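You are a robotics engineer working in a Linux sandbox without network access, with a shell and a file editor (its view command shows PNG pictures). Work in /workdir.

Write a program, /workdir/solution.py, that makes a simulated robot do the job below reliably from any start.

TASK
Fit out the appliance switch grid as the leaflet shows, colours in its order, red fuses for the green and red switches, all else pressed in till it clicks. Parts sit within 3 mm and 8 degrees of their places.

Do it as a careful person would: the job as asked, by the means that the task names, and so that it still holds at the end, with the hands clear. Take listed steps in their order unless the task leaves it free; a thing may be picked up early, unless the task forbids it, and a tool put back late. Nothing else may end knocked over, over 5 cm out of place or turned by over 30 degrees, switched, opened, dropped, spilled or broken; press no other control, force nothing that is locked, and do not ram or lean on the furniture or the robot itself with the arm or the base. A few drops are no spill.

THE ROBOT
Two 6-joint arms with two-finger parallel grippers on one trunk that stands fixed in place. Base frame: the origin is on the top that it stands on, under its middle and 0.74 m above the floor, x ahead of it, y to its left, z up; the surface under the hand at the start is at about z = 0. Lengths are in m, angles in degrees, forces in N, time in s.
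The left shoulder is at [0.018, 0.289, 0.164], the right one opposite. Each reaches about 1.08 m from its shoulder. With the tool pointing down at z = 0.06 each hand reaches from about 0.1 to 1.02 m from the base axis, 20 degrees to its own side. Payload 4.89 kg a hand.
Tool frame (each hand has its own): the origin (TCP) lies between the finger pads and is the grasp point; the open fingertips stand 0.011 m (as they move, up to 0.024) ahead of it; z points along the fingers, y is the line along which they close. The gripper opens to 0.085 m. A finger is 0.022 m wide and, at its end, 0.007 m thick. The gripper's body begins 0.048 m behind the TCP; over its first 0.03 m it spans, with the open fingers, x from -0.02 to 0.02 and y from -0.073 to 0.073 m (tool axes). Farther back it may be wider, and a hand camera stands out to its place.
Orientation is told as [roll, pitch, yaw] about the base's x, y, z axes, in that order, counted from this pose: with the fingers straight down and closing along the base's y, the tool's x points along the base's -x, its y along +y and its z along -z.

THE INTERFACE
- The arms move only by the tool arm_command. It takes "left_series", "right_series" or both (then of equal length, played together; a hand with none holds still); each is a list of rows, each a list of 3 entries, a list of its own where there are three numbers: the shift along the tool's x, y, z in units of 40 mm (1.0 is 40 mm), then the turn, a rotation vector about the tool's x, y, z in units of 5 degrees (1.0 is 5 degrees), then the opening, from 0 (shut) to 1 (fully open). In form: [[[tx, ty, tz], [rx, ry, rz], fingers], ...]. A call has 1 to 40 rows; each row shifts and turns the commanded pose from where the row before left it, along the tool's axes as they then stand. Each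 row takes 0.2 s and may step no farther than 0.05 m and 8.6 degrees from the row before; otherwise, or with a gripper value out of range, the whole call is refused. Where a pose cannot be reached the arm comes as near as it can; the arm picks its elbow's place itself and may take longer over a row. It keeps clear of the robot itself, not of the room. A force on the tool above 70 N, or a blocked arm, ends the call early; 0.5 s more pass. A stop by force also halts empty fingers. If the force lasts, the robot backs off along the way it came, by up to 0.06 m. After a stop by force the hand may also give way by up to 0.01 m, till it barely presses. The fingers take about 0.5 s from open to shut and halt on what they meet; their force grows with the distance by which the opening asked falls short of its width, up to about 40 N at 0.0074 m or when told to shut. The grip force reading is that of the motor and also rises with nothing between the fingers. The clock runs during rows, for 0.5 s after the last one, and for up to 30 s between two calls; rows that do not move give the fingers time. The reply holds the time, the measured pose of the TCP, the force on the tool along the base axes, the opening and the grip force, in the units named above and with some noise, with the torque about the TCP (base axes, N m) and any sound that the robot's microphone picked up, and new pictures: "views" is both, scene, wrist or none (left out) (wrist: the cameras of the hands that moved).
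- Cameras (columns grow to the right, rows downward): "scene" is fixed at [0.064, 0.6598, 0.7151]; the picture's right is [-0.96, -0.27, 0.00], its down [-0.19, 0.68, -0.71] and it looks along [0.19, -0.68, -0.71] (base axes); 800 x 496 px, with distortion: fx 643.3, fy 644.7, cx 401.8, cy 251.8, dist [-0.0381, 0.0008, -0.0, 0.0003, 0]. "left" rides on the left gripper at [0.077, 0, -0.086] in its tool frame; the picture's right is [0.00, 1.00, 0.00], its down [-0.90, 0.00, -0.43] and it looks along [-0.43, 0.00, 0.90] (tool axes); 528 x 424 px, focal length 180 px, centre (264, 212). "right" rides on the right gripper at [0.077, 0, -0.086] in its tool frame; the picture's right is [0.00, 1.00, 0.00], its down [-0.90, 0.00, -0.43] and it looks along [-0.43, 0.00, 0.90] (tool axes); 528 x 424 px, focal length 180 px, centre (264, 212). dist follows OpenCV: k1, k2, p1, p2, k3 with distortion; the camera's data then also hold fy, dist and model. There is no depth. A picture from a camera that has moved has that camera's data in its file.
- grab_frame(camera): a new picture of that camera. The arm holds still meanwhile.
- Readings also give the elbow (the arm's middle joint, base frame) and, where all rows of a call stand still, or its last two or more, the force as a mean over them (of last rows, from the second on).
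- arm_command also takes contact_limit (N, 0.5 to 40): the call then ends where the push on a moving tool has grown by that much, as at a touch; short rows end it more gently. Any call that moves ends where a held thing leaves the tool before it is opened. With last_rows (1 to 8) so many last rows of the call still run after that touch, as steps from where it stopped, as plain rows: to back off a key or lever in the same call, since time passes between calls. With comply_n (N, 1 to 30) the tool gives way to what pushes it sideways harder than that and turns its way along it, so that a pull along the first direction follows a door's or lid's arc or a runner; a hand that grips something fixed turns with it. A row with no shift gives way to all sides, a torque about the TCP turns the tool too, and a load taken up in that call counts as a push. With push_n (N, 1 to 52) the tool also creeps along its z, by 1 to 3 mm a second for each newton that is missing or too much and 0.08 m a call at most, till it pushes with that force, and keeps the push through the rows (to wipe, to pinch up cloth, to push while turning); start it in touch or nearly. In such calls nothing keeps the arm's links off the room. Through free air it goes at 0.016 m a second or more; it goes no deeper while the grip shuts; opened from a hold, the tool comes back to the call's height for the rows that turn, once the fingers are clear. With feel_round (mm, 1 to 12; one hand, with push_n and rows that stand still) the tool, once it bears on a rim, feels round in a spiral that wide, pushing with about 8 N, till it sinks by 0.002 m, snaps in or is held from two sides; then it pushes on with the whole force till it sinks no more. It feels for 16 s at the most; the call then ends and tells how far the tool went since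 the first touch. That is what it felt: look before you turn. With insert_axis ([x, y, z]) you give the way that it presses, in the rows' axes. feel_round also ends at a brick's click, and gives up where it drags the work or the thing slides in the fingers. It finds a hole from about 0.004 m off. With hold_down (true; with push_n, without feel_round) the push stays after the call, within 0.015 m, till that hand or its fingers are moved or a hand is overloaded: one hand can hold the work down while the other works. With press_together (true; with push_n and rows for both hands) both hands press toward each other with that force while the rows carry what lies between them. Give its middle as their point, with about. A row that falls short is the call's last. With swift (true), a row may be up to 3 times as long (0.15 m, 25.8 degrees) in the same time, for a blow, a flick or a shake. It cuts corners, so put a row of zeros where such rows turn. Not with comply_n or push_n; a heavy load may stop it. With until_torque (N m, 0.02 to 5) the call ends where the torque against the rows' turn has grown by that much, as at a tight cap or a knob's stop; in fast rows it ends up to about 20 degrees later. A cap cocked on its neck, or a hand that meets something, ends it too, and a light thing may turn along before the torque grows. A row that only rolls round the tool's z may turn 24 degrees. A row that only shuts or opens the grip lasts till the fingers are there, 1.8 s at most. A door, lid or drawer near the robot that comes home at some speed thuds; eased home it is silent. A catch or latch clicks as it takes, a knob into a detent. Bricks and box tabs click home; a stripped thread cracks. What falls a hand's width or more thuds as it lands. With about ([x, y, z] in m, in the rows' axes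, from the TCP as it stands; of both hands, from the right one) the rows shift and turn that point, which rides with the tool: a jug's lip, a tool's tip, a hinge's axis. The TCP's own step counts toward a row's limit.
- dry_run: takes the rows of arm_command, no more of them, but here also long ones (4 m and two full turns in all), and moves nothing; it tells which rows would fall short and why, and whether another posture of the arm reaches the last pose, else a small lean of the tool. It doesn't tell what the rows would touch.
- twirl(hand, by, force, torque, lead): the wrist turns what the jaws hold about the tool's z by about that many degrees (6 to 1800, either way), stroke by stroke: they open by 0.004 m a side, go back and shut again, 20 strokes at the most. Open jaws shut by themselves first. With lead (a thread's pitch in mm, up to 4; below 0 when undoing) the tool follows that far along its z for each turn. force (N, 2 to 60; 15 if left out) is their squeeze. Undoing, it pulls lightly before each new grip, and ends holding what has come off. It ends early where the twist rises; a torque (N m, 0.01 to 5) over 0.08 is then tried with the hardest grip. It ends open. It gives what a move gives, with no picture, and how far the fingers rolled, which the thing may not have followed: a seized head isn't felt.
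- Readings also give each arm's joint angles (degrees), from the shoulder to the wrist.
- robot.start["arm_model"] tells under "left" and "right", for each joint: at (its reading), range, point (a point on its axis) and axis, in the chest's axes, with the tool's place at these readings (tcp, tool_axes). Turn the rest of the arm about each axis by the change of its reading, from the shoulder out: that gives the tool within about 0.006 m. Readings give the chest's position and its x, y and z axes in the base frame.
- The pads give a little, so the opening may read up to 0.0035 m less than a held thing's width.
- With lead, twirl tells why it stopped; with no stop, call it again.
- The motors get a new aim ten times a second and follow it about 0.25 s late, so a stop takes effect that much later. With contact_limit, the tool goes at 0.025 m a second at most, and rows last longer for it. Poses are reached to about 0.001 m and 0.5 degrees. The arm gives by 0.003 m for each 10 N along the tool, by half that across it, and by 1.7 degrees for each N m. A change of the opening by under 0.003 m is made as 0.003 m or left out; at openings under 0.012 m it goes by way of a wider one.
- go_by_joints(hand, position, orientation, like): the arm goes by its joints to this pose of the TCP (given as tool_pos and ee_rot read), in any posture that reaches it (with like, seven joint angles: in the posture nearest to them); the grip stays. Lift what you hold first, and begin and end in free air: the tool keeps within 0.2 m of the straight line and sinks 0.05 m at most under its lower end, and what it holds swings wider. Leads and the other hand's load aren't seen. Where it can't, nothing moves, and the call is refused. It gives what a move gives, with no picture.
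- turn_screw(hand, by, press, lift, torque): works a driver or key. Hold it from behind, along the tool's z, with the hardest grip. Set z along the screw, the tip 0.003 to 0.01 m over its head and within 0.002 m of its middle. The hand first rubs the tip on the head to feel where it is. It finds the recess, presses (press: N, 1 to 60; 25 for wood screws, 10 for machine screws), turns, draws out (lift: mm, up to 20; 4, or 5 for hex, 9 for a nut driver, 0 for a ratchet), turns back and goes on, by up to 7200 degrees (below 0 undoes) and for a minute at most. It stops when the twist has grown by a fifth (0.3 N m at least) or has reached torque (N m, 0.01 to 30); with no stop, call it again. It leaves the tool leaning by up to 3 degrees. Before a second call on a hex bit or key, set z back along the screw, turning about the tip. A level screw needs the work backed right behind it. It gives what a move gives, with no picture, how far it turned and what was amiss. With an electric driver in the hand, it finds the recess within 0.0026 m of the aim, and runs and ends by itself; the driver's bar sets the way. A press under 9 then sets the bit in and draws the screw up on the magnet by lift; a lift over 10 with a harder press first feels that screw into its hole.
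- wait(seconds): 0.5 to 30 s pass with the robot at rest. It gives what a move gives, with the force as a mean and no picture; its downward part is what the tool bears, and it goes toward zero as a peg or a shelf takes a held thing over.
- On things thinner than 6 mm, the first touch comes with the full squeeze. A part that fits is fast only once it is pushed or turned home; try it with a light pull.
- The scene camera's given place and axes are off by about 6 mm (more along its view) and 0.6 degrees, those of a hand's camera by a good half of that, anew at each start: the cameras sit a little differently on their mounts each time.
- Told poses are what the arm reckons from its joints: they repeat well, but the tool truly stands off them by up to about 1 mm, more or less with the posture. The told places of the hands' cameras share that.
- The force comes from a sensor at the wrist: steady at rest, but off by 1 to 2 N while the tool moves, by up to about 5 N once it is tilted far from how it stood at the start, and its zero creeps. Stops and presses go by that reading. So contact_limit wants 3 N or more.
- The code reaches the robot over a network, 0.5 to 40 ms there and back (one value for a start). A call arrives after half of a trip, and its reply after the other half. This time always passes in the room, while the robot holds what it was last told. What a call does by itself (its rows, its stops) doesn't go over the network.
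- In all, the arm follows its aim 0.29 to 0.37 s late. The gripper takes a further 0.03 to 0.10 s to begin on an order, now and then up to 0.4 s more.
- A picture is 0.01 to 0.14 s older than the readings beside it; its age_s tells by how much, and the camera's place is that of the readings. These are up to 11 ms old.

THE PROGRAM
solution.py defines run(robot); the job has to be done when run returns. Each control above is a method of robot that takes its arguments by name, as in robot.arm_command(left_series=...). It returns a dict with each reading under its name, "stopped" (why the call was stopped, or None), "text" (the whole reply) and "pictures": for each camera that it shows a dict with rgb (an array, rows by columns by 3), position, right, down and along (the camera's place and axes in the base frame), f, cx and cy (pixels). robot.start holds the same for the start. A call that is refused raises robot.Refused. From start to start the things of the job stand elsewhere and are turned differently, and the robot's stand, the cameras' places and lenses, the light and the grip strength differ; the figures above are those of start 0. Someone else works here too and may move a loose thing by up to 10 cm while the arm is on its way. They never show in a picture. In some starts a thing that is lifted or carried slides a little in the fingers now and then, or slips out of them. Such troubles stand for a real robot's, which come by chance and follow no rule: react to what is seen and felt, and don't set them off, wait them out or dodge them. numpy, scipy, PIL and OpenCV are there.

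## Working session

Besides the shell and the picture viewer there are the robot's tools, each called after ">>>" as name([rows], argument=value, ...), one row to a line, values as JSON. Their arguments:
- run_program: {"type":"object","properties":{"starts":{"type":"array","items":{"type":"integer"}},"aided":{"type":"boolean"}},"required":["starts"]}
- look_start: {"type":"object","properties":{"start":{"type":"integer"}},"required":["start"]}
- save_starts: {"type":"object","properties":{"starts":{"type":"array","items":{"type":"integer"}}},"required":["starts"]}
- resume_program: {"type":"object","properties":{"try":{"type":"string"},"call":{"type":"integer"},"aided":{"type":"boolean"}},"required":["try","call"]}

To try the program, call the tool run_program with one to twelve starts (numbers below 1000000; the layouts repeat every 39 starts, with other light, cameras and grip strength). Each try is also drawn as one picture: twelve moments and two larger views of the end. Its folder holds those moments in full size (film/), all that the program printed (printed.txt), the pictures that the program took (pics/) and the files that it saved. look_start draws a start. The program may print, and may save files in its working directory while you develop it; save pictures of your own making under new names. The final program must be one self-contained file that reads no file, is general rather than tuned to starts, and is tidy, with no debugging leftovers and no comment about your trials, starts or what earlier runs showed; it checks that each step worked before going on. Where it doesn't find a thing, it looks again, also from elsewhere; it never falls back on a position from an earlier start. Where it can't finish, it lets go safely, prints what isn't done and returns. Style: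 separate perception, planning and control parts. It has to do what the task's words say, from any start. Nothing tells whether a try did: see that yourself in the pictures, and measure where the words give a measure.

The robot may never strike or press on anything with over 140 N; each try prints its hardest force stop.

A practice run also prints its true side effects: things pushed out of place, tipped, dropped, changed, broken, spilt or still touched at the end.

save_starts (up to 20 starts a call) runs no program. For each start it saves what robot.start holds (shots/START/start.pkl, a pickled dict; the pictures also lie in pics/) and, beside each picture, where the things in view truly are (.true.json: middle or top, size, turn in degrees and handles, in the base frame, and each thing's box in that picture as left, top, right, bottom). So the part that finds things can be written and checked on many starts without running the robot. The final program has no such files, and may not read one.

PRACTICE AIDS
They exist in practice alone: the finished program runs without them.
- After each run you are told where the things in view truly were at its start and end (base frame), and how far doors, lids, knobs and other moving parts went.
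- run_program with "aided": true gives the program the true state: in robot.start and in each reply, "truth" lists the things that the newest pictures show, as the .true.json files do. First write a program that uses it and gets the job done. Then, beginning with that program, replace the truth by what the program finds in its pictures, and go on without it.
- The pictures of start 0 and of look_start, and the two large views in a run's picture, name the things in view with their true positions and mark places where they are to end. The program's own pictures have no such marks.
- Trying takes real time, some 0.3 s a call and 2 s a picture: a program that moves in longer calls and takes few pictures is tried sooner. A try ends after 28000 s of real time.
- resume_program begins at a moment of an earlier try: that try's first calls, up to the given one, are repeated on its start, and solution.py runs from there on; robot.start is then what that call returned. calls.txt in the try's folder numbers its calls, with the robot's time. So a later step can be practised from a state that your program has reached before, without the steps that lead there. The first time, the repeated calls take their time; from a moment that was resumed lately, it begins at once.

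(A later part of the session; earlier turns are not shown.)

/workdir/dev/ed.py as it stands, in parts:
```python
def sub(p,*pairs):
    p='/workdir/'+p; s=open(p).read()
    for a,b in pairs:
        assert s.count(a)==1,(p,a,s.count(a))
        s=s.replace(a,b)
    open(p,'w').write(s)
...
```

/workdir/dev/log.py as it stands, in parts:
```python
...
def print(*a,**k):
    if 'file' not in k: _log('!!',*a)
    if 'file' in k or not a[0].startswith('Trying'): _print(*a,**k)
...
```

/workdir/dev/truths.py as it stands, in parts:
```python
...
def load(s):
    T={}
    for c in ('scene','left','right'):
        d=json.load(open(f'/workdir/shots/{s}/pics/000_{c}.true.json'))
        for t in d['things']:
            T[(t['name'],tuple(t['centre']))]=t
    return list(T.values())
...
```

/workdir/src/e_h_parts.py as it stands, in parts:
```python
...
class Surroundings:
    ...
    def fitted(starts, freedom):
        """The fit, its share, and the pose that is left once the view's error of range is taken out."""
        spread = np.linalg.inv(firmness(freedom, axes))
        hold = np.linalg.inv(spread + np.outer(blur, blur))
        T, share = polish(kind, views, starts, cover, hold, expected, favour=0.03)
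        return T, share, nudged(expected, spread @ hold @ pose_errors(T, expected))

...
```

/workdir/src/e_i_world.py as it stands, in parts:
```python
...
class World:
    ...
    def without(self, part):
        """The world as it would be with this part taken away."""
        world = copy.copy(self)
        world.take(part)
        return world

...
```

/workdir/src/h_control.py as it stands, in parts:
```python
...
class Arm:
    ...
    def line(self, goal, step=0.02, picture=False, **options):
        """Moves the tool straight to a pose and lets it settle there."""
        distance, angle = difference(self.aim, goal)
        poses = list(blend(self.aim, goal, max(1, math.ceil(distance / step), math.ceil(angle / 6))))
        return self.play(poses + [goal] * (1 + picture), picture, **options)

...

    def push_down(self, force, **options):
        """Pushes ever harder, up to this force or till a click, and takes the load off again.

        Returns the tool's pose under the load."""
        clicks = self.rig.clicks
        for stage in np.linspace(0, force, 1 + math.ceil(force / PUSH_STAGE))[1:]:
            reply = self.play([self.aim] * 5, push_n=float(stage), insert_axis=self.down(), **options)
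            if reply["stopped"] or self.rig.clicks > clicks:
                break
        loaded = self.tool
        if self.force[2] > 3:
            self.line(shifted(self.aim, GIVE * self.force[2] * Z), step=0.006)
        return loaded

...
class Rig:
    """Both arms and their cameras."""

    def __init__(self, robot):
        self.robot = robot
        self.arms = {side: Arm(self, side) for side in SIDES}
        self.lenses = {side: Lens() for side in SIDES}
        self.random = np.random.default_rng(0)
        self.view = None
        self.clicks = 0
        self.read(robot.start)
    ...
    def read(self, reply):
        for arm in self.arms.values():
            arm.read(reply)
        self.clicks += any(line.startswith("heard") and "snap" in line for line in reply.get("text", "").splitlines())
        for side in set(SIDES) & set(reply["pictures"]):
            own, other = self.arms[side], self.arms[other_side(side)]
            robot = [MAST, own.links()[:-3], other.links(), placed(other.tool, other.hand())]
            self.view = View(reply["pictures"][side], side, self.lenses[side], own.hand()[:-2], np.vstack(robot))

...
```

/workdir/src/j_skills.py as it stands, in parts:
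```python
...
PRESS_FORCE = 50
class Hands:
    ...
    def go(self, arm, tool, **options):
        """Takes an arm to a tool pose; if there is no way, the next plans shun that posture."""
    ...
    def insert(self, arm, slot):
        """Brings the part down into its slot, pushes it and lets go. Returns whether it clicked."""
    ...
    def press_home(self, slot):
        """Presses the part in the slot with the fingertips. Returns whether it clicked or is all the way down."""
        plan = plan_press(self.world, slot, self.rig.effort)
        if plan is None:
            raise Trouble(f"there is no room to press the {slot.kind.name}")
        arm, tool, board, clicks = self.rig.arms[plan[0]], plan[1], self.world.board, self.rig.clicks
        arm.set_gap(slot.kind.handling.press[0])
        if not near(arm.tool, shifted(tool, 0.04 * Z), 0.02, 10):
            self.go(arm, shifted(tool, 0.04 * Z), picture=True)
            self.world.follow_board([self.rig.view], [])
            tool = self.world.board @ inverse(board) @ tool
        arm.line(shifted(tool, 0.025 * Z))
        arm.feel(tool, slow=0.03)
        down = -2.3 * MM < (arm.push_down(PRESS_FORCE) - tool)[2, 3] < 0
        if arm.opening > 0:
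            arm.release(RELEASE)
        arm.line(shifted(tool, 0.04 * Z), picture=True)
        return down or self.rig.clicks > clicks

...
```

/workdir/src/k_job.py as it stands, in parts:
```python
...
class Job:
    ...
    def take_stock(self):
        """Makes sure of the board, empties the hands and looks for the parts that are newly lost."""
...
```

```bash
cd /workdir; cat src/k_job.py; cat dev/log.py; cat dev/probe_pop.py
```

```text
# ----------------------------------------------------------------------------
# The job
# ----------------------------------------------------------------------------

PATIENCE = 24


class Job:
    def __init__(self, robot):
        self.rig, self.setbacks = Rig(robot), (Trouble, robot.Refused)
        self.world = self.hands = None

    def prepare(self):
        """Looks over the table and the leaflet. Returns the slots of each step."""
        self.world, overviews = overlook(self.rig)
        self.hands = Hands(self.rig, self.world)
        views = survey(self.rig, self.world, overviews)
        steps = leaflet_steps(read_leaflet(self.rig, self.world, views))
        self.world.expect([slot for step in steps for slot in step])
        self.world.update(views, *self.world.region(), wary=False)
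        return steps

    def do_step(self, slots):
        """Fills these slots, turning to another one whenever one gives trouble."""
        setbacks = 0
        while not all(slot.done for slot in slots):
            try:
                self.take_stock()
                self.fill(min((slot for slot in slots if not slot.done), key=self.rank))
            except self.setbacks as trouble:
                setbacks += 1
                if setbacks == PATIENCE:
                    raise
                print(f"Trying again: {trouble}")

    def take_stock(self):
        """Makes sure of the board, empties the hands and looks for the parts that are newly lost."""
        world = self.world
        if not world.board_sure:
            check_board(self.rig, world)
        self.hands.empty()
        for _ in range(3):
            unsought = [part for part in world.lost if not part.sought]
            if unsought:
                seek(self.rig, world, unsought[0])

    def rank(self, slot):
        """Slots are tried in turn, but first those whose part lies on the box."""
        return slot.attempts - 2.5 * any(part.kind is slot.kind for part in self.world.strays())

    def parts_for(self, slot):
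        """The parts that come into question for a slot."""
        world = self.world
        parts = [part for part in world.loose if part.kind is slot.kind]
        if not parts:
            for part in world.lost:
                part.sought &= part.kind is not slot.kind
            raise Trouble(f"no {slot.kind.name} is to be seen")
        strays = [part for part in parts if part in world.strays() and slot.attempts % 3]
        return strays or [part for part in parts if part not in map(world.part_in, world.slots)] or parts

    def fill(self, slot):
        world, hands, handling = self.world, self.hands, slot.kind.handling
        slot.attempts += 1
        parts = self.parts_for(slot)
        part, clicked = world.part_in(slot), False
        if part is None:
            arm = self.fetch(slot, parts)
            part = arm.load
            clicked = hands.insert(arm, slot)
            if not clicked and not hands.sits_in(slot, part):
                world.lose(part)
                raise Trouble(f"the {slot.kind.name} is not in its place")
        if handling.press is not None and not clicked and not hands.press_home(slot):
            part.failed_presses += 1
            world.lose(part)
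            raise Trouble(f"the {slot.kind.name} does not click in")
        world.take(part)
        world.refused.clear()
        slot.done = True

    def fetch(self, slot, parts):
        """Returns an arm that holds one of these parts by a grip that can fit it."""
        world, random = self.world, self.rig.random
        picks = list(filter(None, (plan_pick(world, part, slot, random) for part in parts)))
        if not picks:
            self.hands.drag_free(parts[slot.attempts % len(parts)])
            raise Trouble(f"the {slot.kind.name} had to be drawn into the open")
        arm = self.hands.pick_up(max(picks, key=lambda pick: pick.merit))
        if plan_seating(world, slot, arm.side, arm.grip()) is None:
            return self.hands.hand_over(arm, slot)
        return arm

    def finish(self):
        """Lets go of anything that is held, takes the hands clear and tells what is not done."""
        if self.world is None:
            return print("Nothing is fitted.")
        for action in (self.hands.empty, *(functools.partial(self.park, side) for side in SIDES)):
            try:
                action()
            except self.setbacks as trouble:
                print(f"While clearing the hands: {trouble}")
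        missing = [slot.kind.name for slot in self.world.slots if not slot.done]
        if len(missing) == len(self.world.slots):
            print("Nothing is fitted.")
        else:
            print("Not fitted: " + ", ".join(missing) if missing else "All is fitted.")

    def park(self, side):
        self.rig.park(side, self.world.airspace())


def run(robot):
    job = Job(robot)
    try:
        for step in job.prepare():
            job.do_step(step)
    except job.setbacks as trouble:
        print(f"Stopping: {trouble}")
    job.finish()
import pickle, time, traceback
_T0=time.time(); _LOG=open('log.txt','w',buffering=1); _S=dict(call=0,clock=0,pic=0); _VIEWS=[]; _EV=[]
def _log(*a): print(f"[{_S['call']} {_S['clock']:.0f}s {time.time()-_T0:.0f}r p{_S['pic']}]",*a,file=_LOG)
def _n(T): return ' '.join(f'{v:.1f}' for v in np.r_[T[:3,3]*1000,Rotation.from_matrix(T[:3,:3]).as_rotvec(degrees=True)])
def _d(A,B,axes=np.eye(3)):
    e=pose_errors(A,B); return ' '.join(f'{v:.1f}' for v in np.r_[e[:3]@axes*1000,np.degrees(e[3:]@axes)])
_COMMON=('clock','left_','right_','chest','stops so','picture','left joints','right joints')
_read=Rig.read
def _rd(self,reply):
    _read(self,reply); _S['clock']=reply.get('clock',0); _S['rig']=self
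    for side in set(SIDES)&set(reply['pictures']):
        self.view.index=_S['pic']=len(_VIEWS); _VIEWS.append(dict(picture=reply['pictures'][side],side=side,joints={k:a.joints for k,a in self.arms.items()},gaps={k:a.gap for k,a in self.arms.items()},tool=self.arms[side].tool))
    extra=[l[:170] for l in reply.get('text','').splitlines() if not l.startswith(_COMMON) and l.strip() and '.png' not in l]
    extra=[l.replace('the force on the tool changed by as much as was asked','touch').split('; the commanded')[0] for l in extra]
    if extra and _S['call']: _log('   text:',' | '.join(extra))
Rig.read=_rd
def _wrap(owner,name,after,before=None):
    old=owner[name] if isinstance(owner,dict) else getattr(owner,name)
    def new(*a,**k):
        t=time.time(); b=before(*a,**k) if before else None
        r=old(*a,**k)
        try: after(r,b,time.time()-t,*a,**k)
        except Exception: _log('logger',traceback.format_exc()[-300:])
        return r
    if isinstance(owner,dict): owner[name]=new
    else: setattr(owner,name,new)
_G=globals(); _no=lambda *a,**k:None
def _idx(views): return [getattr(v,'index',-1) for v in views]
def _fh(r,b,t,kind,view,expected,tool,fingers,freedom):
    views=[view]
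    _log(f'  fit_held {kind.name} {r[1]:.2f} d',_d(r[0],expected,tool[:3,:3])); _EV.append(('held',kind.name,_idx(views),expected,tool,r[0],r[1]))
_wrap(_G,'fit_held',_fh)
def _cf(r,b,t,kind,views,poses,around,freedom,**k):
    if len(views)==1: _log(f'  confirm {kind.name} {r[1]:.2f} d',_d(r[0],poses[0])); _EV.append(('confirm',kind.name,_idx(views),poses[0],None,r[0],r[1]))
_wrap(_G,'confirm',_cf)
def _fb(r,b,t,w,views,hiding): _log('  board d','NONE' if r is None else _d(r,b)); _EV.append(('board','',_idx(views),b,None,r,0))
_wrap(World,'follow_board',_fb,lambda w,*a:w.board)
def _up(r,b,t,w,views,low,high,wary):
    _log(f'update {len(views)} views {np.round(low,2)} {np.round(high,2)} {t:.0f}s lost',[p.kind.name for p in w.lost],'new',[(p.kind.name,_n(p.pose)) for p in w.loose if p in b and len(b)<10])
    _EV.append(('update','',_idx(views),low,high,[(p.kind.name,p.pose) for p in w.loose],dict(board=w.board,leaflet=w.leaflet,done=[s.done for s in w.slots]))); _S['world']=w
_wrap(World,'update',_up,lambda w,*a,**k:list(w.lost))
def _f(a): return ' '.join(f'{v:.0f}' for v in a.force)
_wrap(Arm,'feel',lambda r,b,t,a,goal,**k:_log('  feel left',_d(a.tool,goal),'F',_f(a)))
_wrap(Arm,'push_down',lambda r,b,t,a,force,**k:_log(f'  push {force} {k or ""} went',_d(r,b),'F',_f(a),f'z {r[2,3]*1000:.1f} {a.tool[2,3]*1000:.1f}'),lambda a,*r,**k:a.tool)
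_wrap(Arm,'set_gap',lambda r,b,t,a,gap:_log(f'  shut {a.gap*1000:.1f} F',_f(a)) if gap==0 else None)
_wrap(Hands,'pick_up',_no,lambda h,p:_log(f'PICK {p.part.kind.name} {p.side} at',_n(p.part.pose),f'w {p.grip.width*1000:.1f} open {p.opening*1000:.1f} merit {p.merit:.0f} tilt {np.degrees(np.arccos(min(1,-(p.part.pose@p.reach)[2,2]))):.0f}'))
_wrap(Hands,'hand_over',_no,lambda h,a,s:_log('HANDOVER from',a.side))
_wrap(Hands,'insert',lambda r,*a:_log('  clicked',r),lambda h,a,s:_log('INSERT',s.kind.name,a.side,_n(s.seat)[:16],'grasp',_n(a.grasp)))
_wrap(Hands,'press_home',lambda r,*a:_log('  pressed',r),lambda h,s:_log('PRESS'))
_wrap(Hands,'put_down',_no,lambda h,a:_log('PUTDOWN',a.side))
_wrap(Hands,'drag_free',_no,lambda h,p:_log('DRAG',_n(p.pose)))
_wrap(World,'_credit',lambda r,b,t,w,kind,wary,T,share:_log(f'   credit {kind.name} {share:.2f}>{r:.2f}',_n(T)) if w.outset is not None else _EV.append(('first',kind.name,[-1],T,share)))
_wrap(_G,'plan_pick',lambda r,b,t,w,part,slot,rnd:_log(f'   plan_pick {part.kind.name} {t:.0f}s',r and round(r.merit),_n(part.pose)) if r is None or t>25 else None)
_print=print
def print(*a,**k):
    if 'file' not in k: _log('!!',*a)
    if 'file' in k or not a[0].startswith('Trying'): _print(*a,**k)
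_run=run
class _Robot:
    def __init__(s,r): s.r=r
    def __getattr__(s,name):
        f=getattr(s.r,name)
        if name in('arm_command','grab_frame','dry_run'):
            def g(**k): _S['call']+=1; return f(**k)
            return g
        return f
def run(robot):
    try: _run(_Robot(robot))
    except Exception: _log(traceback.format_exc()); _print(traceback.format_exc()[-500:])
    finally:
        w=_S.get('world')
        for v in _VIEWS: v['picture']=dict(v['picture'],rgb=cv2.imencode('.png',v['picture']['rgb'])[1])
        pickle.dump(_VIEWS,open('views.pkl','wb')); pickle.dump(dict(events=_EV,lenses={k:(l.mount,l.gains) for k,l in _S['rig'].lenses.items()},cloth=None if w is None else np.float32(w.cloth)),open('events.pkl','wb'))
def run(robot):
    rig=Rig(robot); arm=rig.arms['left']; arm.opening=0.038
    def say(tag,reply):
        extra=[l[:60] for l in reply['text'].splitlines() if not l.startswith(('clock','left','right','chest','picture')) and l.strip()]
        print(tag,f'z {arm.tool[2,3]*1000:.1f} gap {arm.gap*1000:.1f} F',arm.force,extra)
    say('push 50',arm.play([arm.aim]*5,push_n=50.0,insert_axis=arm.down()))
    say('unload',arm.line(shifted(arm.aim,GIVE*arm.force[2]*Z),step=0.006))
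    low=arm.aim
    say('up',arm.line(shifted(low,0.02*Z)))
    arm.feel(shifted(low,-0.002*Z),slow=0.03); print('touch',arm.tool[2,3]*1000)
    for f in (17,33,50): say(f'push {f}',arm.play([arm.aim]*5,push_n=float(f),insert_axis=arm.down()))
    say('unload',arm.line(shifted(arm.aim,GIVE*arm.force[2]*Z),step=0.006))
    say('up',arm.line(shifted(low,0.04*Z),picture=True))
```

```bash
cd /workdir; grep -n -B22 -A12 "pop" runs/032_start183/log.txt | cut -c1-200; cat src/c_zz_kinds.py
```

```text
156-[351 679s 986r p109]    text: heard: snap
157-[352 680s 989r p109]   push 45  went 0.3 0.4 -13.9 -0.1 0.0 0.0 F -0 1 1 z 77.1 77.2
158-[354 682s 992r p110]   board d -0.2 0.1 0.3 0.1 0.1 0.1
159-[354 682s 992r p110]   clicked True
160-[354 682s 994r p110] PICK cover plate left at 409.4 161.1 25.3 0.3 -0.4 179.9 w 58.2 open 72.2 merit 53 tilt 0
161-[359 694s 1004r p111]   confirm cover plate 0.82 d 1.5 -0.6 0.1 -0.1 -0.2 0.1
162-[361 699s 1007r p111]   feel left 0.3 -0.0 0.8 -0.3 0.2 -0.4 F -0 0 0
163-[362 700s 1010r p111]   shut 58.0 F 0 0 2
164-[363 703s 1014r p112]   fit_held cover plate 0.68 d -0.1 0.1 -0.0 0.0 0.2 -0.2
165-[363 703s 1014r p112] INSERT cover plate left -48.0 0.0 56.0 0 grasp -0.1 0.1 18.2 127.0 -127.4 -0.2
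166-[365 706s 1018r p113]   fit_held cover plate 0.62 d -0.0 -0.1 -0.0 -0.0 0.1 -0.0
167-[366 708s 1021r p114]   fit_held cover plate 0.66 d 0.1 0.4 0.1 0.0 0.0 -0.0
168-[366 708s 1021r p114]   board d 1.9 -1.5 0.3 -0.0 -0.0 0.0
169-[368 712s 1028r p114]    text: stopped in row 8 (left hand): touch
170-[368 712s 1028r p114]   feel left -0.0 -0.0 3.4 -0.0 0.2 -0.1 F -0 1 1
171-[370 714s 1034r p114]   push 12  went 0.1 -0.1 -0.1 -0.0 -0.1 0.0 F -0 1 1 z 76.8 76.9
172-[372 717s 1038r p115]   board d -0.3 -0.4 0.5 -0.1 0.1 -0.1
173-[372 717s 1038r p115]   clicked False
174-[372 717s 1038r p115]   confirm cover plate 0.83 d 0.1 0.4 -0.1 -0.1 0.0 -0.1
175-[372 717s 1038r p115] PRESS
176-[375 723s 1043r p115]   feel left 0.4 -0.2 0.9 0.1 -0.1 0.2 F -0 1 3
177-[377 727s 1053r p115]    text: heard: snap
178:[378 728s 1057r p115]    text: heard: pop | stopped in row 3 (left hand): the held thing left the tool
179-[378 728s 1057r p115]   push 50  went -0.2 -0.3 -1.3 -0.2 0.7 -0.2 F 1 0 2 z 84.0 84.2
180-[380 731s 1060r p116]   pressed True
181-[380 731s 1061r p116] PICK cover plate right at 411.7 -241.6 25.3 -0.2 -0.0 -0.0 w 58.2 open 72.2 merit 53 tilt 0
182-[385 741s 1070r p117]   confirm cover plate 0.90 d -1.5 1.8 0.1 0.1 0.0 0.1
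183-[387 746s 1073r p117]   feel left 0.1 -0.4 -0.1 -0.2 -0.0 0.2 F -1 1 0
184-[388 747s 1076r p117]   shut 58.0 F -1 1 -0
185-[389 750s 1081r p118]   fit_held cover plate 0.72 d 0.4 0.8 0.2 -0.0 -0.3 -0.0
186-[389 750s 1081r p118] INSERT cover plate right 48.0 0.0 56.0 0. grasp -0.0 0.8 17.7 -127.1 127.1 -0.4
187-[391 752s 1085r p119]   fit_held cover plate 0.76 d -0.2 -0.0 -0.1 -0.0 0.0 0.0
188-[392 754s 1087r p120]   fit_held cover plate 0.78 d -0.1 0.1 -0.1 0.0 -0.0 -0.0
189-[392 754s 1088r p120]   board d -1.9 1.1 1.1 0.0 0.2 0.0
190-[394 757s 1093r p120]    text: stopped in row 5 (right hand): touch
# ----------------------------------------------------------------------------
# The kit: how each kind of part is found, held and fitted
# ----------------------------------------------------------------------------

HALF_FINGER, LEAST_DEPTH = 11, 6
HALF_TURNS = pose(rotation=np.array([np.eye(3), turn(Z, 180)]))
ALL_TURNS = pose(rotation=np.array([turn(Z, angle) for angle in range(0, 360, 15)]))
FLIPS = pose(rotation=np.array([np.eye(3), turn(X, 180), turn(Y, 180), turn(Z, 180)]))


@dataclass(eq=False)
class Grip:
    """The tool's pose in a part's frame, the width between the fingers, how far they reach down the faces that
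    they pinch, and how well the grip serves."""
    pose: np.ndarray
    width: float
    depth: float = 0.0
    merit: float = 0.0


def grips(width, closing, approach, tips, depths, merits):
    """The grips, with the camera on either side, that put the middle of the fingertips at these places."""
    places = np.array(tips) * MM - approach * fingertip(width * MM)
    axes = [np.column_stack([np.cross(across, approach), across, approach]) for across in (closing, -closing)]
    return [Grip(T, width * MM, depth * MM, merit) for own in axes
            for T, depth, merit in zip(pose(places, own), depths, merits)]


def top_grips(width, top, depth, merit=34, closing=X, shifts=(0,)):
    """Grips from above with the fingertips this deep under the top."""
    tips = [(0, shift, top - depth) for shift in shifts]
    return grips(width, closing, -Z, tips, [depth] * len(tips), merit - np.abs(shifts) / 8)


def patch(*spans):
    """Points spread over a block, given by ranges; a single number is a width about zero."""
    ranges = [span if np.ndim(span) else (-span / 2, span / 2) for span in spans]
    return grid(*(np.linspace(a, b, 1 + math.ceil(abs(b - a) / 1.5)) for a, b in ranges)).reshape(-1, 3)


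def under_fingers(points, tips, approach, sideways, margin):
    """For each place of the fingertips, which points lie between the fingers, grown by a margin."""
    return ((points @ approach < (tips @ approach)[:, None] + margin)
            & (np.abs(points @ sideways - (tips @ sideways)[:, None]) < HALF_FINGER + margin))


def face_grips(width, closing, face, spare=None, rib=None):
    """All fair ways to pinch two faces that lie this far apart, given by the points midway between them.

    spare: points that a grip has to leave free for a handover; rib: points that stand out of the faces."""
    result, middle, full = [], face.mean(axis=0), min(len(face), 160)
    for angle in range(0, 360, 15):
        approach = turn(closing, angle) @ np.roll(closing, 1)
        sideways = np.cross(closing, approach)
        deep, wide = (np.ptp(face @ axis) / 2 for axis in (approach, sideways))
        shifts = np.arange(0, wide + 7, 3)
        steps = grid(np.arange(2 - deep, min(deep + 5, 30 - deep), 2.5), np.union1d(shifts, -shifts)).reshape(-1, 2)
        tips = middle + steps @ [approach, sideways]
        covered = functools.partial(under_fingers, tips=tips, approach=approach, sideways=sideways)
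        firm, safe = (np.minimum(covered(face, margin=margin).sum(axis=1) / full, 1) for margin in (-1.5, -3.5))
        merits = 5 * np.sqrt(firm) + 3 * np.sqrt(safe) - np.linalg.norm(tips, axis=1) / 12
        if spare is not None:
            merits += 14 * ~covered(spare, margin=1.5).any(axis=1)
        fair = firm > 0.2 if rib is None else (firm > 0.2) & ~covered(rib, margin=1.5).any(axis=1)
        depths = tips @ approach - np.where(covered(face, margin=-1.5), face @ approach, np.inf).min(axis=1)
        merits -= 1.5 * np.maximum(LEAST_DEPTH - depths, 0)
        result += grips(width, closing, approach, tips[fair], depths[fair], merits[fair])
    return result


@dataclass(eq=False)
class Handling:
    """fitting: the grips by which the part goes in; lifting: further grips that will get it off the table;
    engage: how far above its seat the part first meets a rim; push: the force to seat it through the grip;
    press: the opening and the level at which fingertips press it till it clicks, if it clicks."""
    fitting: list
    lifting: list
    symmetries: np.ndarray
    engage: float
    push: float
    press: tuple = None


def module_handling(foot):
    body, flange, head, above = (np.add(span, foot) for span in ((3, 24), (24, 26.8), (26.8, 38), (24, 60)))
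    lifting = (face_grips(32, X, patch(0, 23.2, body), patch(0, 26, above), patch(0, 26, flange))
               + face_grips(23.2, Y, patch(32, 0, body), patch(44, 0, above), patch(40, 0, flange))
               + face_grips(30, X, patch(0, 21.6, head), rib=patch(0, 26, flange))
               + face_grips(21.6, Y, patch(30, 0, head), rib=patch(40, 0, flange)))
    fitting = top_grips(30, foot + 38, 9.3) + top_grips(21.6, foot + 38, 9.3, 24, Y)
    return Handling(fitting, lifting, HALF_TURNS, 24 * MM, 45, (33 * MM, (foot + 26.8) * MM))


SWITCH_HANDLING, HOLDER_HANDLING = module_handling(-22), module_handling(-19)
PLATE_HANDLING = Handling(top_grips(58.2, 5, 7.5, shifts=(0, 20, -20, 40, -40)),
                          face_grips(58.2, X, patch(0, 146, 10)) + face_grips(10, Z, patch((16, 29), 146, 0)),
                          FLIPS, 11 * MM, 12, (38 * MM, 5 * MM))
FUSE_HANDLING = Handling(top_grips(6.3, 12.4, 8.4), face_grips(6.3, X, patch(0, 0, 24.8), patch(0, 22, (3, 35))),
                         np.vstack([ALL_TURNS, ALL_TURNS @ FLIPS[1]]), 11 * MM, 5)
CAP_HANDLING = Handling(top_grips(15.8, 8.7, 10.7) + top_grips(15.8, 8.7, 7.3, 30),
                        face_grips(15.8, X, patch(0, 0, 17.4), patch(0, 26, (0.5, 35)))
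                        + face_grips(17.4, Z, patch(11, 11, 0)),
                        ALL_TURNS, 14 * MM, 28, (0.0, 8.7 * MM))
STRIP_HANDLING = Handling(top_grips(14, 13, 8, shifts=(0, 10, -10, 20, -20, 30, -30)),
                          face_grips(14, X, patch(0, 112, (-5, 13)), patch(0, 14, 60))
                          + face_grips(26, Z, patch(7, 90, 0), patch(60, 14, 0))
                          + [grip for side in SIGNS for grip in face_grips(
                              18, Z, patch(14, (side * 45, side * 56), (4, 4)), patch(60, 14, 0), patch(7, 90, 0))],
                          HALF_TURNS[:1], 8 * MM, 28, (0.0, 13 * MM))


@dataclass(eq=False)
class Kind:
    """tilts, spins: the ways the part may lie; mark: a spot inside it of its telling material;
    reach: how far from a promising place that spot may be; homes: its places on the board at the outset;
    family: the colours that such parts come in; slim: whether it is too thin to be judged from one picture."""
    name: str
    solids: list
    handling: Handling
    tilts: tuple
    spins: tuple
    material: int
    reach: float
    mark: tuple = (0, 0, 0)
    homes: tuple = ()
    family: tuple = ()
    slim: bool = False

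    def __post_init__(self):
        plain = [solid for solid in self.solids if solid.material not in (HOLE, BRASS)]
        self.shape, self.rough = Shape(self.solids), Shape(plain, 7 * MM)
        self.half = bounds(self.solids)[1]
        self.blocks = [block for block in (bounds([solid]) for solid in plain) if block[1].min() > 0.5 * MM]
        self.radius = np.linalg.norm(self.half)
        self.mark = np.array(self.mark) * MM
        corners = [solid.rims.reshape(-1, 3) for solid in plain]
        self.skin = np.unique(np.vstack(corners + [Shape(plain, 14 * MM).points]).round(4), axis=0)
        spans = [np.linspace(3 * MM - half, half - 3 * MM, 2 + int(half / (11 * MM))) for half in self.half]
        self.balls = grid(*spans, [4 * MM]).reshape(-1, 4)
        yaws = np.linspace(0, 360, max(18, round(self.radius / 0.0014)), endpoint=False)
        self.rotations = np.array([turn(Z, yaw) @ turn(Y, tilt) @ turn(Z, spin) for tilt in self.tilts
                                   for spin in (self.spins if tilt % 180 else [0]) for yaw in yaws])


SWITCH_COLOURS = (BLUE, GREEN, YELLOW, RED)
MODULE_LIES = dict(tilts=(0, 30, 62, 86, 110, 145, 180), spins=np.arange(0, 180, 22.5), reach=12 * MM)
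SWITCHES = {colour: Kind(COLOUR_NAMES[colour] + " switch", switch_solids(colour), SWITCH_HANDLING,
                         material=colour, mark=(0, 0, 19), family=SWITCH_COLOURS, **MODULE_LIES)
            for colour in SWITCH_COLOURS}
HOLDER = Kind("fuse holder", holder_solids(), HOLDER_HANDLING, material=DARK, **MODULE_LIES)
PLATE = Kind("cover plate", plate_solids(), PLATE_HANDLING, (0,), (0,), WHITE, 75 * MM,
             homes=((120, -200, 24), (120, 200, 24)))
FUSES = {colour: Kind(COLOUR_NAMES[colour] + " fuse", fuse_solids(), FUSE_HANDLING, (0, 60, 90), (0,), colour, 8 * MM,
                      homes=tuple((-50, y, 24.5) for y in RACK_HOLES), family=(RED, BROWN), slim=True)
         for colour in (RED, BROWN)}
CAP = Kind("fuse cap", cap_solids(), CAP_HANDLING, (0, 50, 90, 130, 180), (0,), DARK, 10 * MM)


def strip_kind(colours):
    return Kind("name strip", strip_solids(colours), STRIP_HANDLING, (0, 90, 180), (0, 180), WHITE, 52 * MM,
                mark=(0, 0, 4), homes=((130, 0, 25),))


@dataclass(eq=False)
class Slot:
    """A place in the box, as the pose of the seated part in the board's frame."""
    kind: Kind
    seat: np.ndarray
    done: bool = False
    attempts: int = 0


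def leaflet_steps(order):
    """The slots of each step in the leaflet, for this order of colours from left to right."""
    def row(kinds, x, z):
        return [Slot(kind, pose(np.array([x, y, z]) * MM)) for kind, y in zip(kinds, COLUMNS)]

    fuses = [FUSES[RED if colour in (GREEN, RED) else BROWN] for colour in order]
    return [row([SWITCHES[colour] for colour in order], SWITCH_ROW, 46),
            row([HOLDER] * 4, FUSE_ROW, 43),
            [Slot(PLATE, pose(np.array([x, 0, RIM + 5]) * MM)) for x in (SWITCH_ROW, FUSE_ROW)],
            row(fuses, FUSE_ROW, 63.5),
            row([CAP] * 4, FUSE_ROW, 71),
            [Slot(strip_kind(order), pose((RIM + 5) * MM * Z))]]
```

```bash
cd /workdir; cat src/e_i_world.py; sed -n '/def plan_press/,/^def /p' src/g_b_grips.py; ls runs | tail -30; cat dev/audit.py; cat dev/tr.sh
```

```text
# ----------------------------------------------------------------------------
# Perception: all that is known of the table
# ----------------------------------------------------------------------------

BOARD_SOLIDS = box_solids() + board_solids()
BOARD_BLOCKS = [bounds([solid]) for solid in BOARD_SOLIDS if solid.material in (METAL, WOOD)]
FIRM_SOLIDS = box_solids() + board_solids()[:2]
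BOARD_CORNERS = board_solids()[0].rims[0]
LEAFLET_BLOCK = (CARD @ pose((0.15, 0, -0.05)), np.array([0.155, 0.215, 0.055]))
BOARD_PLAY = np.array([2 * MM, 2 * MM, 0.6 * MM, 0.15, 0.15, 1.0])
LOW_AIR = (pose((0.4, 0, 0.025)), np.array([0.3, 0.6, 0.025]))


@dataclass(eq=False)
class Part:
    """A part that is not yet fitted; if it is lost, pose tells where it was last."""
    kind: Kind
    pose: np.ndarray = None
    failed_grips: list = field(default_factory=list)
    misses: int = 0
    failed_presses: int = 0
    sought: bool = False


@dataclass
class Outset:
    """The first views of the table, and where they showed the board and the parts."""
    views: list
    board: np.ndarray
    things: list


class World:
    """blanks: places where a part seemed to be, and a closer look or the fingers found none."""

    def __init__(self, board, leaflet, cloth):
        self.board, self.leaflet, self.cloth = board, leaflet, cloth
        self.board_sure = True
        self.slots, self.loose, self.lost = [], [], []
        self.outset, self.blanks, self.refused = None, [], []

    def expect(self, slots):
        self.slots, self.lost = slots, [Part(slot.kind) for slot in slots]

    def lose(self, part):
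        self.take(part)
        self.lost.append(part)
        part.sought = False

    def miss(self, part, side, tool, blank):
        """Notes that this tool pose did not serve for the part; blank: whether nothing seemed to be there."""
        part.failed_grips.append((side, tool))
        if blank:
            self.blanks.append(part.pose[:3, 3])
        self.lose(part)

    def take(self, part):
        self.loose = [other for other in self.loose if other is not part]

    def without(self, part):
        """The world as it would be with this part taken away."""
        world = copy.copy(self)
        world.take(part)
        return world

    def things(self):
        """The kind and the pose of each part that is fitted or lies about."""
        return ([(slot.kind, self.board @ slot.seat) for slot in self.slots if slot.done]
                + [(part.kind, part.pose) for part in self.loose])

    def stands_in(self, slot, part):
        """Whether the part is in the slot, so that at most a press is wanting."""
        handling = slot.kind.handling
        if part.kind is not slot.kind or part.failed_presses > 1:
            return False
        seat = most_like(self.board @ slot.seat @ handling.symmetries, part.pose)
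        rise = np.clip((part.pose - seat)[2, 3], 0, handling.engage - 4.5 * MM)
        return near(part.pose, shifted(seat, rise * Z), 2.8 * MM, 12)

    def part_in(self, slot):
        return next((part for part in self.loose if self.stands_in(slot, part)), None)

    def strays(self):
        """The loose parts that lie on the box, in the way of others."""
        return [part for part in self.loose if not any(self.stands_in(slot, part) for slot in self.slots)
                and self.over_box(apply(part.pose, part.kind.skin), -4 * MM).any()]

    def around(self):
        return Surroundings(moved(BOARD_SOLIDS, self.board)
                            + [solid for kind, T in self.things() for solid in moved(kind.solids, T)])

    def obstacles(self):
        groups = [(BOARD_BLOCKS, self.board), ([LEAFLET_BLOCK], self.leaflet)]
        groups += [(kind.blocks, T) for kind, T in self.things()]
        blocks = [(T @ place, half) for blocks, T in groups for place, half in blocks]
        return Obstacles(blocks, self.cloth, self.refused)

    def airspace(self):
        """Obstacles for moving about: these also keep the hands above any part that is not known."""
        obstacles = self.obstacles()
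        high = obstacles.poses[:, 2, 3] + obstacles.spans[:, 2] > 2 * LOW_AIR[1][2]
        return Obstacles([LOW_AIR, *zip(obstacles.poses[high], obstacles.halves[high])], self.cloth)

    def region(self, margin=0.0):
        """Two corners of the part of the table where the parts may lie."""
        x, y = self.board[:2, 3]
        return np.array([max(x - 0.19 - margin, 0.03), y - 0.39 - margin]), \
            np.array([self.leaflet[0, 3] + 0.01 + margin / 2, y + 0.39 + margin])

    def follow_board(self, views, hiding):
        """The board's pose as these views show it past the hiding solids, or None; it creeps when it is pressed."""
        fitted = [solid for slot in self.slots if slot.done for solid in moved(slot.kind.solids, slot.seat)]
        shape, cover = Shape(FIRM_SOLIDS + fitted, 4 * MM), Shape(hiding, 1.0) if hiding else None
        rotations = np.array([turn(Z, yaw_of(self.board) + yaw) for yaw in np.arange(-4.5, 5, 1.5)])
        places = self.board[:3, 3] + grid(*[np.arange(-21, 22, 3) * MM] * 2, [0.0]).reshape(-1, 3)
        turned, shifted_to = np.divmod(sweep(shape, views[:3], rotations, places, 1.5).argmax(), len(places))
        starts = np.array([self.board, pose(places[shifted_to], rotations[turned])])
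        poses = refine(shape, views, starts, firmness(BOARD_PLAY), cover=cover)
        found, due = support(shape, views, poses, cover, toned=False)
        shares = found / (due + 50)
        best = np.argmax(shares + (0.05, 0))
        self.board_sure = shares[best] > CONVINCING
        if not self.board_sure:
            return None
        self.move_board(levelled(poses[best]))
        return poses[best]

    def move_board(self, T):
        """Notes the board's new pose, and that what lies on it has gone along."""
        for part in self.loose:
            if footprint(BOARD_CORNERS, self.board, part.pose[:3, 3], 0):
                part.pose = T @ inverse(self.board) @ part.pose
        self.board = T

    def over_box(self, points, margin=0.0):
        return np.abs(apply(inverse(self.board), points)[..., :2]).max(axis=-1) < 0.078 + margin

    def open_places(self, kind, places):
        """At which places of a grid a part of this kind can lie, as far as is known."""
        voxels = np.moveaxis((places + 0.02 * Z - np.array(VOLUME)[:, 0]) / VOXEL, -1, 0)
        free = ndimage.map_coordinates(self.cloth, voxels, order=1, mode="nearest") > 8 * MM
        card = apply(inverse(self.leaflet), places)
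        free &= (card[..., 0] < 0) | (np.abs(card[..., 1]) > CARD_SIZE[1] * MM / 2)
        for side in SIDES:
            free &= np.linalg.norm((places - SHOULDER * MIRROR[side])[..., :2], axis=-1) > 0.1
        if self.outset is None:
            free &= ~self.over_box(places)
        margin = 2 * MM + 0.5 * kind.half.min() * (not kind.mark.any())
        for part in self.loose:
            free &= ~footprint(part.kind.skin, part.pose, places, margin)
        for solid in self.around().solids:
            if solid.material == kind.material and kind.family:
                free &= ~footprint(solid.rims.reshape(-1, 3), np.eye(4), places, 3 * MM)
        return free

    def update(self, views, low, high, wary):
        """Checks the loose parts between two corners against fresh views, and seeks the lost ones there.

        wary: whether to distrust what the first views showed as well, though no such part was there."""
        def inside(part):
            return part.pose is not None and np.all((part.pose[:2, 3] > low) & (part.pose[:2, 3] < high))

        for part in list(filter(inside, self.loose)):
            T, share = confirm(part.kind, views, part.pose[None], self.without(part).around(), LOOSE)
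            part.pose = T if share > CONVINCING else part.pose
            if share <= CONVINCING:
                self.lose(part)
        places = grid(*(np.arange(a, b, 3 * MM) for a, b in zip(low, high)), [0.0])[:, :, 0]
        for part in list(self.lost):
            self._seek_at_homes(part.kind, views)
        for kind in sorted(dict.fromkeys(part.kind for part in self.lost), key=search_rank):
            lost = [part for part in self.lost if part.kind is kind]
            hints = [self._likely_poses(part) for part in lost if inside(part)]
            credit = functools.partial(self._credit, kind, wary and all(part.pose is not None for part in lost))
            allowed = self.open_places(kind, places)
            for T in search(kind, len(lost), views, places, allowed, self.around(), hints, credit):
                self._take_in(kind, T)
        self.outset = self.outset or Outset(views, self.board, self.things())

    def _likely_poses(self, part):
        """Where the part was last, and how it would stand in the open slots near there."""
        seats = [self.board @ slot.seat for slot in self.slots if slot.kind is part.kind and not slot.done]
        seats = [seat for seat in seats if np.linalg.norm((seat - part.pose)[:2, 3]) < 0.03]
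        rises = (0, part.kind.handling.engage / 2)
        return np.array([part.pose] + [shifted(seat, rise * Z) for seat in seats for rise in rises])

    def _credit(self, kind, wary, T, share):
        """What the share of a find counts for; the box, its shadows and what is fitted in it mimic small parts."""
        def at_a_part(things, reach):
            return any(other is kind and difference(P, T)[0] < reach for other, P in things)

        if at_a_part(self.things(), kind.half.min()):
            return 0.0
        if wary and not at_a_part(self.outset.things, 0.012):
            poses = np.array([T, self.outset.board @ inverse(self.board) @ T])
            before = confirm(kind, self.outset.views, poses, Surroundings(moved(BOARD_SOLIDS, self.outset.board)), SNUG)
            share -= max(before[1] - 0.12, 0.05 * self.over_box(T[:3, 3])) + 0.07 * kind.slim
        return share * 0.8 ** sum(np.linalg.norm(blank - T[:3, 3]) < 0.01 for blank in self.blanks)

    def _seek_at_homes(self, kind, views):
        """Looks for a part where the board has a holder for it. Its colour vouches for a fuse, the more so at first."""
        needed = CONVINCING if not kind.family else DOUBTFUL if self.outset else FAINT / 2
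        for home in (self.board @ pose(np.array(home) * MM) for home in kind.homes):
            if all(np.linalg.norm((part.pose - home)[:3, 3]) > 0.01 for part in self.loose):
                T, share = confirm(kind, views, home @ HALF_TURNS, self.around(), SNUG, by_colour=True)
                if self._credit(kind, False, T, share) > needed:
                    return self._take_in(kind, T)

    def _take_in(self, kind, T):
        def distance(part):
            return 1.0 if part.pose is None else difference(part.pose, T)[0]

        part = min((part for part in self.lost if part.kind is kind), key=distance)
        if distance(part) > 0.02:
            part.failed_grips, part.misses = [], 0
        part.pose = T
        self.lost.remove(part)
        self.loose.append(part)


def search_rank(kind):
    """Large parts are sought first, so that none of their features is taken for a small one; the strip, last."""
    return kind.handling is STRIP_HANDLING, -kind.radius
def plan_press(world, slot, effort):
    """The arm and the tool's pose that put the fingertips on the seated part, for the least effort."""
    gap, level = slot.kind.handling.press
    obstacles, options = world.without(world.part_in(slot)).obstacles(), []
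    for side, grip in itertools.product(SIDES, top_grips(gap / MM, level / MM, 0)):
        tool = world.board @ slot.seat @ grip.pose
        joints = joints_for(side, shifted(np.array([tool, tool]), np.outer([0.005, 0.05], Z)))
        if free_space(side, obstacles, hand_at(gap)).room(joints).min() > 0:
            options.append((effort(side, joints[1]), side, tool))
    return min(options, key=lambda option: option[0])[1:] if options else None


def plan_meeting(world, giver, held, taken, random):
023_start187
023_start189
024_start172
024_start176
024_start181
024_start185
024_start191
024_start193
026_start181
029_start0
030_start156
030_start158
030_start163
030_start165
030_start166
030_start181
031_start167
031_start168
031_start169
031_start173
031_start175
031_start178
032_start180
032_start183
032_start186
032_start188
032_start194
032_start231
033_start183
034_start183
import glob,re,sys
for d in sorted(sum((glob.glob(f'/workdir/runs/{r}_start*') for r in sys.argv[1:]),[])):
    L=open(d+'/log.txt').read().splitlines(); cur=None; ins=[]; pick=None; other=set(); top=0
    for l in L:
        m=re.search(r'PICK (\w+ \w+) \w+ at (\S+) (\S+)',l)
        if m: pick=(m.group(1),float(m.group(3)))
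        m=re.search(r'INSERT (\w+ \w+) \w+ (\S+) (\S+)',l)
        if m: cur=dict(name=m.group(1),y=float(m.group(3)),snap=0,src=pick[1]); ins.append(cur)
        m=re.search(r'heard: ([^|]*)',l)
        if m:
            if 'snap' in m.group(1) and cur: cur['snap']+=1
            else: other.add(m.group(1).strip())
    mute=[f"{i['name']}@{i['y']:.0f}" for i in ins if not i['snap'] and not i['name'].endswith('fuse')]
    fuses=[i for i in ins if i['name'].endswith('fuse')]; top=max(f['src'] for f in fuses)
    print(d[-12:],'snaps',sum(i['snap'] for i in ins),'no snap:',mute,'other sounds',other,'fuses',' '.join(f"{f['name'][0]}{round((top-f['src'])/42)}>{f['y']:.0f}" for f in fuses),'sw',' '.join(f"{i['name'][0]}>{i['y']:.0f}" for i in ins if 'switch' in i['name']))
#!/bin/sh
# troubles of a run: tr.sh NNN
for d in /workdir/runs/$1_start*; do echo "== ${d##*/}"; grep -n '!!\|Traceback\|logger' $d/log.txt | grep -v 'All is fitted' | sed 's/!! Trying again: //' | cut -c1-130; done
```

```bash
cd /workdir; cat runs/0[23]*/log.txt | grep -o 'heard: [^|]*' | sort | uniq -c; cat runs/033_start183/printed.txt runs/034_start183/printed.txt | cut -c1-170; cat dev/ed.py; sed -n 1,30p src/a_head.py
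```

```text
      1 heard: pop 
    600 heard: snap
      1 heard: snap 
start z 83.9 gap 36.7 grip 5.1 F [-4.4  6.7 28.9] ["left joints allow a turn about the tool's z of: [130.0, -210.0]", 'heard: snap']
unload z 84.1 gap 38.4 grip 0.0 F [1.3 0.6 1.7] ["left joints allow a turn about the tool's z of: [130.0, -210.0]", 'heard: pop', 'stopped in row 3 (left hand): the held 
up z 104.1 gap 38.4 grip 0.1 F [-0.2  0.2 -0.6] ["left joints allow a turn about the tool's z of: [130.0, -210.0]"]
touch 84.0
push 17 z 83.9 gap 38.9 grip 2.0 F [-1.8  4.3 16.5] ["left joints allow a turn about the tool's z of: [130.0, -210.0]"]
push 33 z 84.0 gap 37.2 grip 11.2 F [-2.   7.6 31.7] ["left joints allow a turn about the tool's z of: [130.0, -210.0]", 'heard: snap']
push 50 z 83.9 gap 37.2 grip 10.7 F [-4.7 11.5 49.6] ["left joints allow a turn about the tool's z of: [130.0, -210.0]"]
unload z 84.8 gap 35.5 grip 0.1 F [-0.4  1.5  6. ] ["left joints allow a turn about the tool's z of: [130.0, -210.0]", 'stopped in row 3 (left hand): the held thing left 
up z 123.3 gap 38.4 grip 0.2 F [-0.3  0.5 -0.4] ["left joints allow a turn about the tool's z of: [130.0, -210.0]"]
push 50 z 82.5 gap 41.5 F [-5.4  9.8 47. ] []
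unload z 84.4 gap 36.7 F [-0.2  0.9  4. ] ['stopped in row 3 (left hand): the held thing left the tool; ']
up z 103.6 gap 36.7 F [-0.3  0.3 -0.6] []
touch 84.4
push 17 z 84.2 gap 37.2 F [-0.6  3.3 16. ] []
push 33 z 84.1 gap 37.9 F [-2.8  7.3 33.6] []
push 50 z 83.5 gap 40.0 F [-2.2 10.9 49. ] []
unload z 84.0 gap 38.4 F [-1.   2.3  8.5] ['stopped in row 3 (left hand): the held thing left the tool; ']
up z 121.8 gap 38.4 F [-0.4  0.1 -0.5] []
def sub(p,*pairs):
    p='/workdir/'+p; s=open(p).read()
    for a,b in pairs:
        assert s.count(a)==1,(p,a,s.count(a))
        s=s.replace(a,b)
    open(p,'w').write(s)
def between(p,a,b,new):
    p='/workdir/'+p; s=open(p).read(); i=s.index(a); j=s.index(b,i+1) if b else len(s); open(p,'w').write(s[:i]+new+s[j:])
"""Fits out the appliance switch grid as its leaflet shows.

The hand cameras find the box, the leaflet and the parts by fitting models of them to the edges in several views.
Then the leaflet's steps are done in their order: switches, fuse holders, cover plates, fuses, caps, name strip.
Each part is picked up, passed to the other hand if it lies the wrong way, felt into its slot and pressed home.
A part that slips, is moved or does not click is looked for anew.

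The file has these parts: geometry and models, perception, planning, control, and the job.
"""
import contextlib
import copy
import functools
import itertools
import math
from dataclasses import dataclass, field, replace

import cv2
import numpy as np
from scipy import ndimage
from scipy.linalg import block_diag
from scipy.sparse import csr_matrix
from scipy.sparse.csgraph import dijkstra
from scipy.spatial.distance import cdist
from scipy.spatial.transform import Rotation

# ----------------------------------------------------------------------------
# Geometry: poses are 4 x 4 matrices, lengths are metres, angles are degrees
# ----------------------------------------------------------------------------

MM = 0.001
```

```bash
cd /workdir; python - <<'P'
import sys; sys.path.insert(0,'dev')
from ed import sub
sub('src/h_control.py',
('''    def push_down(self, force, **options):
        """Pushes ever harder, up to this force or till a click, and takes the load off again.

        Returns the tool's pose under the load."""''',
'''    def push_down(self, force, till_click=True, **options):
        """Pushes ever harder, up to this force or only till a click, and takes the load off again.

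        Returns the tool's pose under the load."""'''),
('''            if reply["stopped"] or self.rig.clicks > clicks:
                break
        loaded''','''            if reply["stopped"] or till_click and self.rig.clicks > clicks:
                break
        loaded'''),
('''    """Both arms and their cameras."""
''','''    """Both arms and their cameras. clicks: how many clips were heard to take, less those heard to let go."""
'''),
('''        self.clicks += any(line.startswith("heard") and "snap" in line for line in reply.get("text", "").splitlines())
''','''        heard = " ".join(line for line in reply.get("text", "").splitlines() if line.startswith("heard"))
        self.clicks += ("snap" in heard) - ("pop" in heard)
'''))
sub('src/j_skills.py',
('''(arm.push_down(PRESS_FORCE) - tool)''','''(arm.push_down(PRESS_FORCE, till_click=not slot.done) - tool)'''))
sub('src/g_b_grips.py',
('''    obstacles, options = world.without(world.part_in(slot)).obstacles(), []
''','''    world = world.without(world.part_in(slot))
    world.slots = [other for other in world.slots if other is not slot]
    obstacles, options = world.obstacles(), []
'''))
sub('src/e_i_world.py',
('''    def part_in(self, slot):
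''','''    def clipped(self):
        """The filled slots whose parts should have clicked in."""
        return [slot for slot in self.slots if slot.done and slot.kind.handling.press is not None]

    def part_in(self, slot):
'''))
sub('src/k_job.py',
('''        setbacks = 0
        while not all''','''        setbacks, missed_before = 0, self.clicks_missing()
        while not all'''),
('''                print(f"Trying again: {trouble}")

''','''                print(f"Trying again: {trouble}")
        self.press_again(missed_before)

    def clicks_missing(self):
        return len(self.world.clipped()) - self.rig.clicks

    def press_again(self, tolerated):
        """Presses the fitted parts once more, the latest first, as long as too many clicks are missing."""
        for slot in 2 * self.world.clipped()[::-1]:
            if self.clicks_missing() > tolerated:
                print(f"A click is missing: pressing the {slot.kind.name} again")
                with contextlib.suppress(*self.setbacks):
                    self.take_stock()
                    self.hands.press_home(slot)

'''),
('''        if len(missing) == len(self.world.slots):
            print("Nothing is fitted.")
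        else:
            print("Not fitted: " + ", ".join(missing) if missing else "All is fitted.")
''','''        if len(missing) == len(self.world.slots):
            print("Nothing is fitted.")
        elif missing:
            print("Not fitted: " + ", ".join(missing))
        elif self.clicks_missing() > 0:
            print(f"All is in place, but {self.clicks_missing()} of the parts may not have clicked in.")
        else:
            print("All is fitted.")
'''))
P
./build.sh dev/log.py; awk 'length>120' src/*.py | head
```

```text
(no output)
```

>>> run_program(starts=[183,300])

```text
start 183: the program ran to its end; ended at 977 s after 521 calls; force stops 0; side effects: none; picture: runs/035_start183/film.png
truly, at the start (base frame, m): brown fuse middle [0.24, -0.207, 0.025], turned -90.0 degrees; red fuse middle [0.24, -0.165, 0.025], turned -90.0 degrees; brown fuse middle [0.24, -0.249, 0.025], turned -90.0 degrees; red fuse middle [0.24, -0.291, 0.025], turned -90.0 degrees; blue fridge switch middle [0.163, 0.117, 0.013], turned -97.0 degrees; fuse holder middle [0.259, 0.134, 0.024], turned 139.0 degrees; fuse cap middle [0.473, -0.162, 0.009], turned 91.0 degrees; green hood switch middle [0.174, -0.054, 0.013], turned 8.0 degrees; fuse holder middle [0.342, 0.096, 0.024], turned 82.0 degrees; fuse cap middle [0.483, 0.038, 0.009], turned -125.0 degrees; yellow washer switch middle [0.245, 0.223, 0.034], turned -90.0 degrees; fuse holder middle [0.325, 0.177, 0.031], turned -90.0 degrees; fuse cap middle [0.315, -0.257, 0.021], turned -90.0 degrees; red hob switch middle [0.18, 0.067, 0.018], turned 158.0 degrees; fuse holder middle [0.334, 0.23, 0.024], turned 106.0 degrees; fuse cap middle [0.176, -0.241, 0.009], turned -32.0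 degrees
truly, at the end (base frame, m): red fuse middle [0.339, -0.081, 0.064], turned -120.0 degrees; blue fridge switch middle [0.243, 0.003, 0.046], turned -90.0 degrees; fuse holder middle [0.339, -0.053, 0.043], turned -91.0 degrees; fuse cap middle [0.339, -0.081, 0.071], turned 177.0 degrees; green hood switch middle [0.243, -0.025, 0.046], turned 90.0 degrees; fuse holder middle [0.339, -0.025, 0.043], turned -90.0 degrees; fuse cap middle [0.339, 0.003, 0.071], turned 151.0 degrees; yellow washer switch middle [0.243, -0.053, 0.046], turned -90.0 degrees; fuse holder middle [0.339, 0.003, 0.043], turned -90.0 degrees; fuse cap middle [0.339, -0.025, 0.071], turned -5.0 degrees; red hob switch middle [0.243, -0.081, 0.046], turned -90.0 degrees; fuse holder middle [0.339, -0.081, 0.043], turned 89.0 degrees; fuse cap middle [0.339, -0.053, 0.071], turned -93.0 degrees; cover plate middle [0.243, -0.039, 0.056], turned -90.0 degrees; cover plate middle [0.339, -0.039, 0.056], turned -90.0 degrees; name strip middle [0.291, -0.039, 0.056], turned -90.0 degrees
All is fitted.

start 300: the program ran to its end; ended at 1015 s after 536 calls; force stops 0; side effects: none; picture: runs/035_start300/film.png
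truly, at the start (base frame, m): blue fridge switch middle [0.163, 0.117, 0.013], turned -97.0 degrees; fuse holder middle [0.259, 0.134, 0.024], turned 139.0 degrees; fuse cap middle [0.473, -0.162, 0.009], turned 91.0 degrees; green hood switch middle [0.174, -0.054, 0.013], turned 8.0 degrees; fuse holder middle [0.342, 0.096, 0.024], turned 82.0 degrees; fuse cap middle [0.483, 0.038, 0.009], turned -125.0 degrees; yellow washer switch middle [0.245, 0.223, 0.034], turned -90.0 degrees; fuse holder middle [0.325, 0.177, 0.031], turned -90.0 degrees; fuse cap middle [0.315, -0.257, 0.021], turned -90.0 degrees; red hob switch middle [0.18, 0.067, 0.018], turned 158.0 degrees; fuse holder middle [0.334, 0.23, 0.024], turned 106.0 degrees; fuse cap middle [0.176, -0.241, 0.009], turned -32.0 degrees; cover plate middle [0.41, 0.16, 0.024], turned -90.0 degrees; cover plate middle [0.41, -0.24, 0.024], turned -90.0 degrees; name strip middle [0.42, -0.04, 0.025], turned -90.0 degrees; switch grid leaflet middle [0.631, 0.015, 0.133], turned -83.0 degrees
truly, at the end (base frame, m): red fuse middle [0.34, -0.082, 0.064], turned -120.0 degrees; blue fridge switch middle [0.244, 0.002, 0.046], turned -90.0 degrees; fuse holder middle [0.34, -0.082, 0.043], turned -90.0 degrees; fuse cap middle [0.34, -0.082, 0.071], turned -177.0 degrees; green hood switch middle [0.244, -0.026, 0.046], turned -90.0 degrees; fuse holder middle [0.34, -0.026, 0.043], turned -90.0 degrees; fuse cap middle [0.34, 0.002, 0.071], turned 163.0 degrees; yellow washer switch middle [0.244, -0.054, 0.046], turned -90.0 degrees; fuse holder middle [0.34, 0.002, 0.043], turned -89.0 degrees; fuse cap middle [0.34, -0.026, 0.071], turned -10.0 degrees; red hob switch middle [0.244, -0.082, 0.046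], turned -90.0 degrees; fuse holder middle [0.34, -0.054, 0.043], turned 90.0 degrees; fuse cap middle [0.34, -0.054, 0.071], turned -93.0 degrees; cover plate middle [0.244, -0.04, 0.056], turned -90.0 degrees; cover plate middle [0.34, -0.04, 0.056], turned -90.0 degrees; name strip middle [0.292, -0.04, 0.056], turned -90.0 degrees
All is fitted.
```

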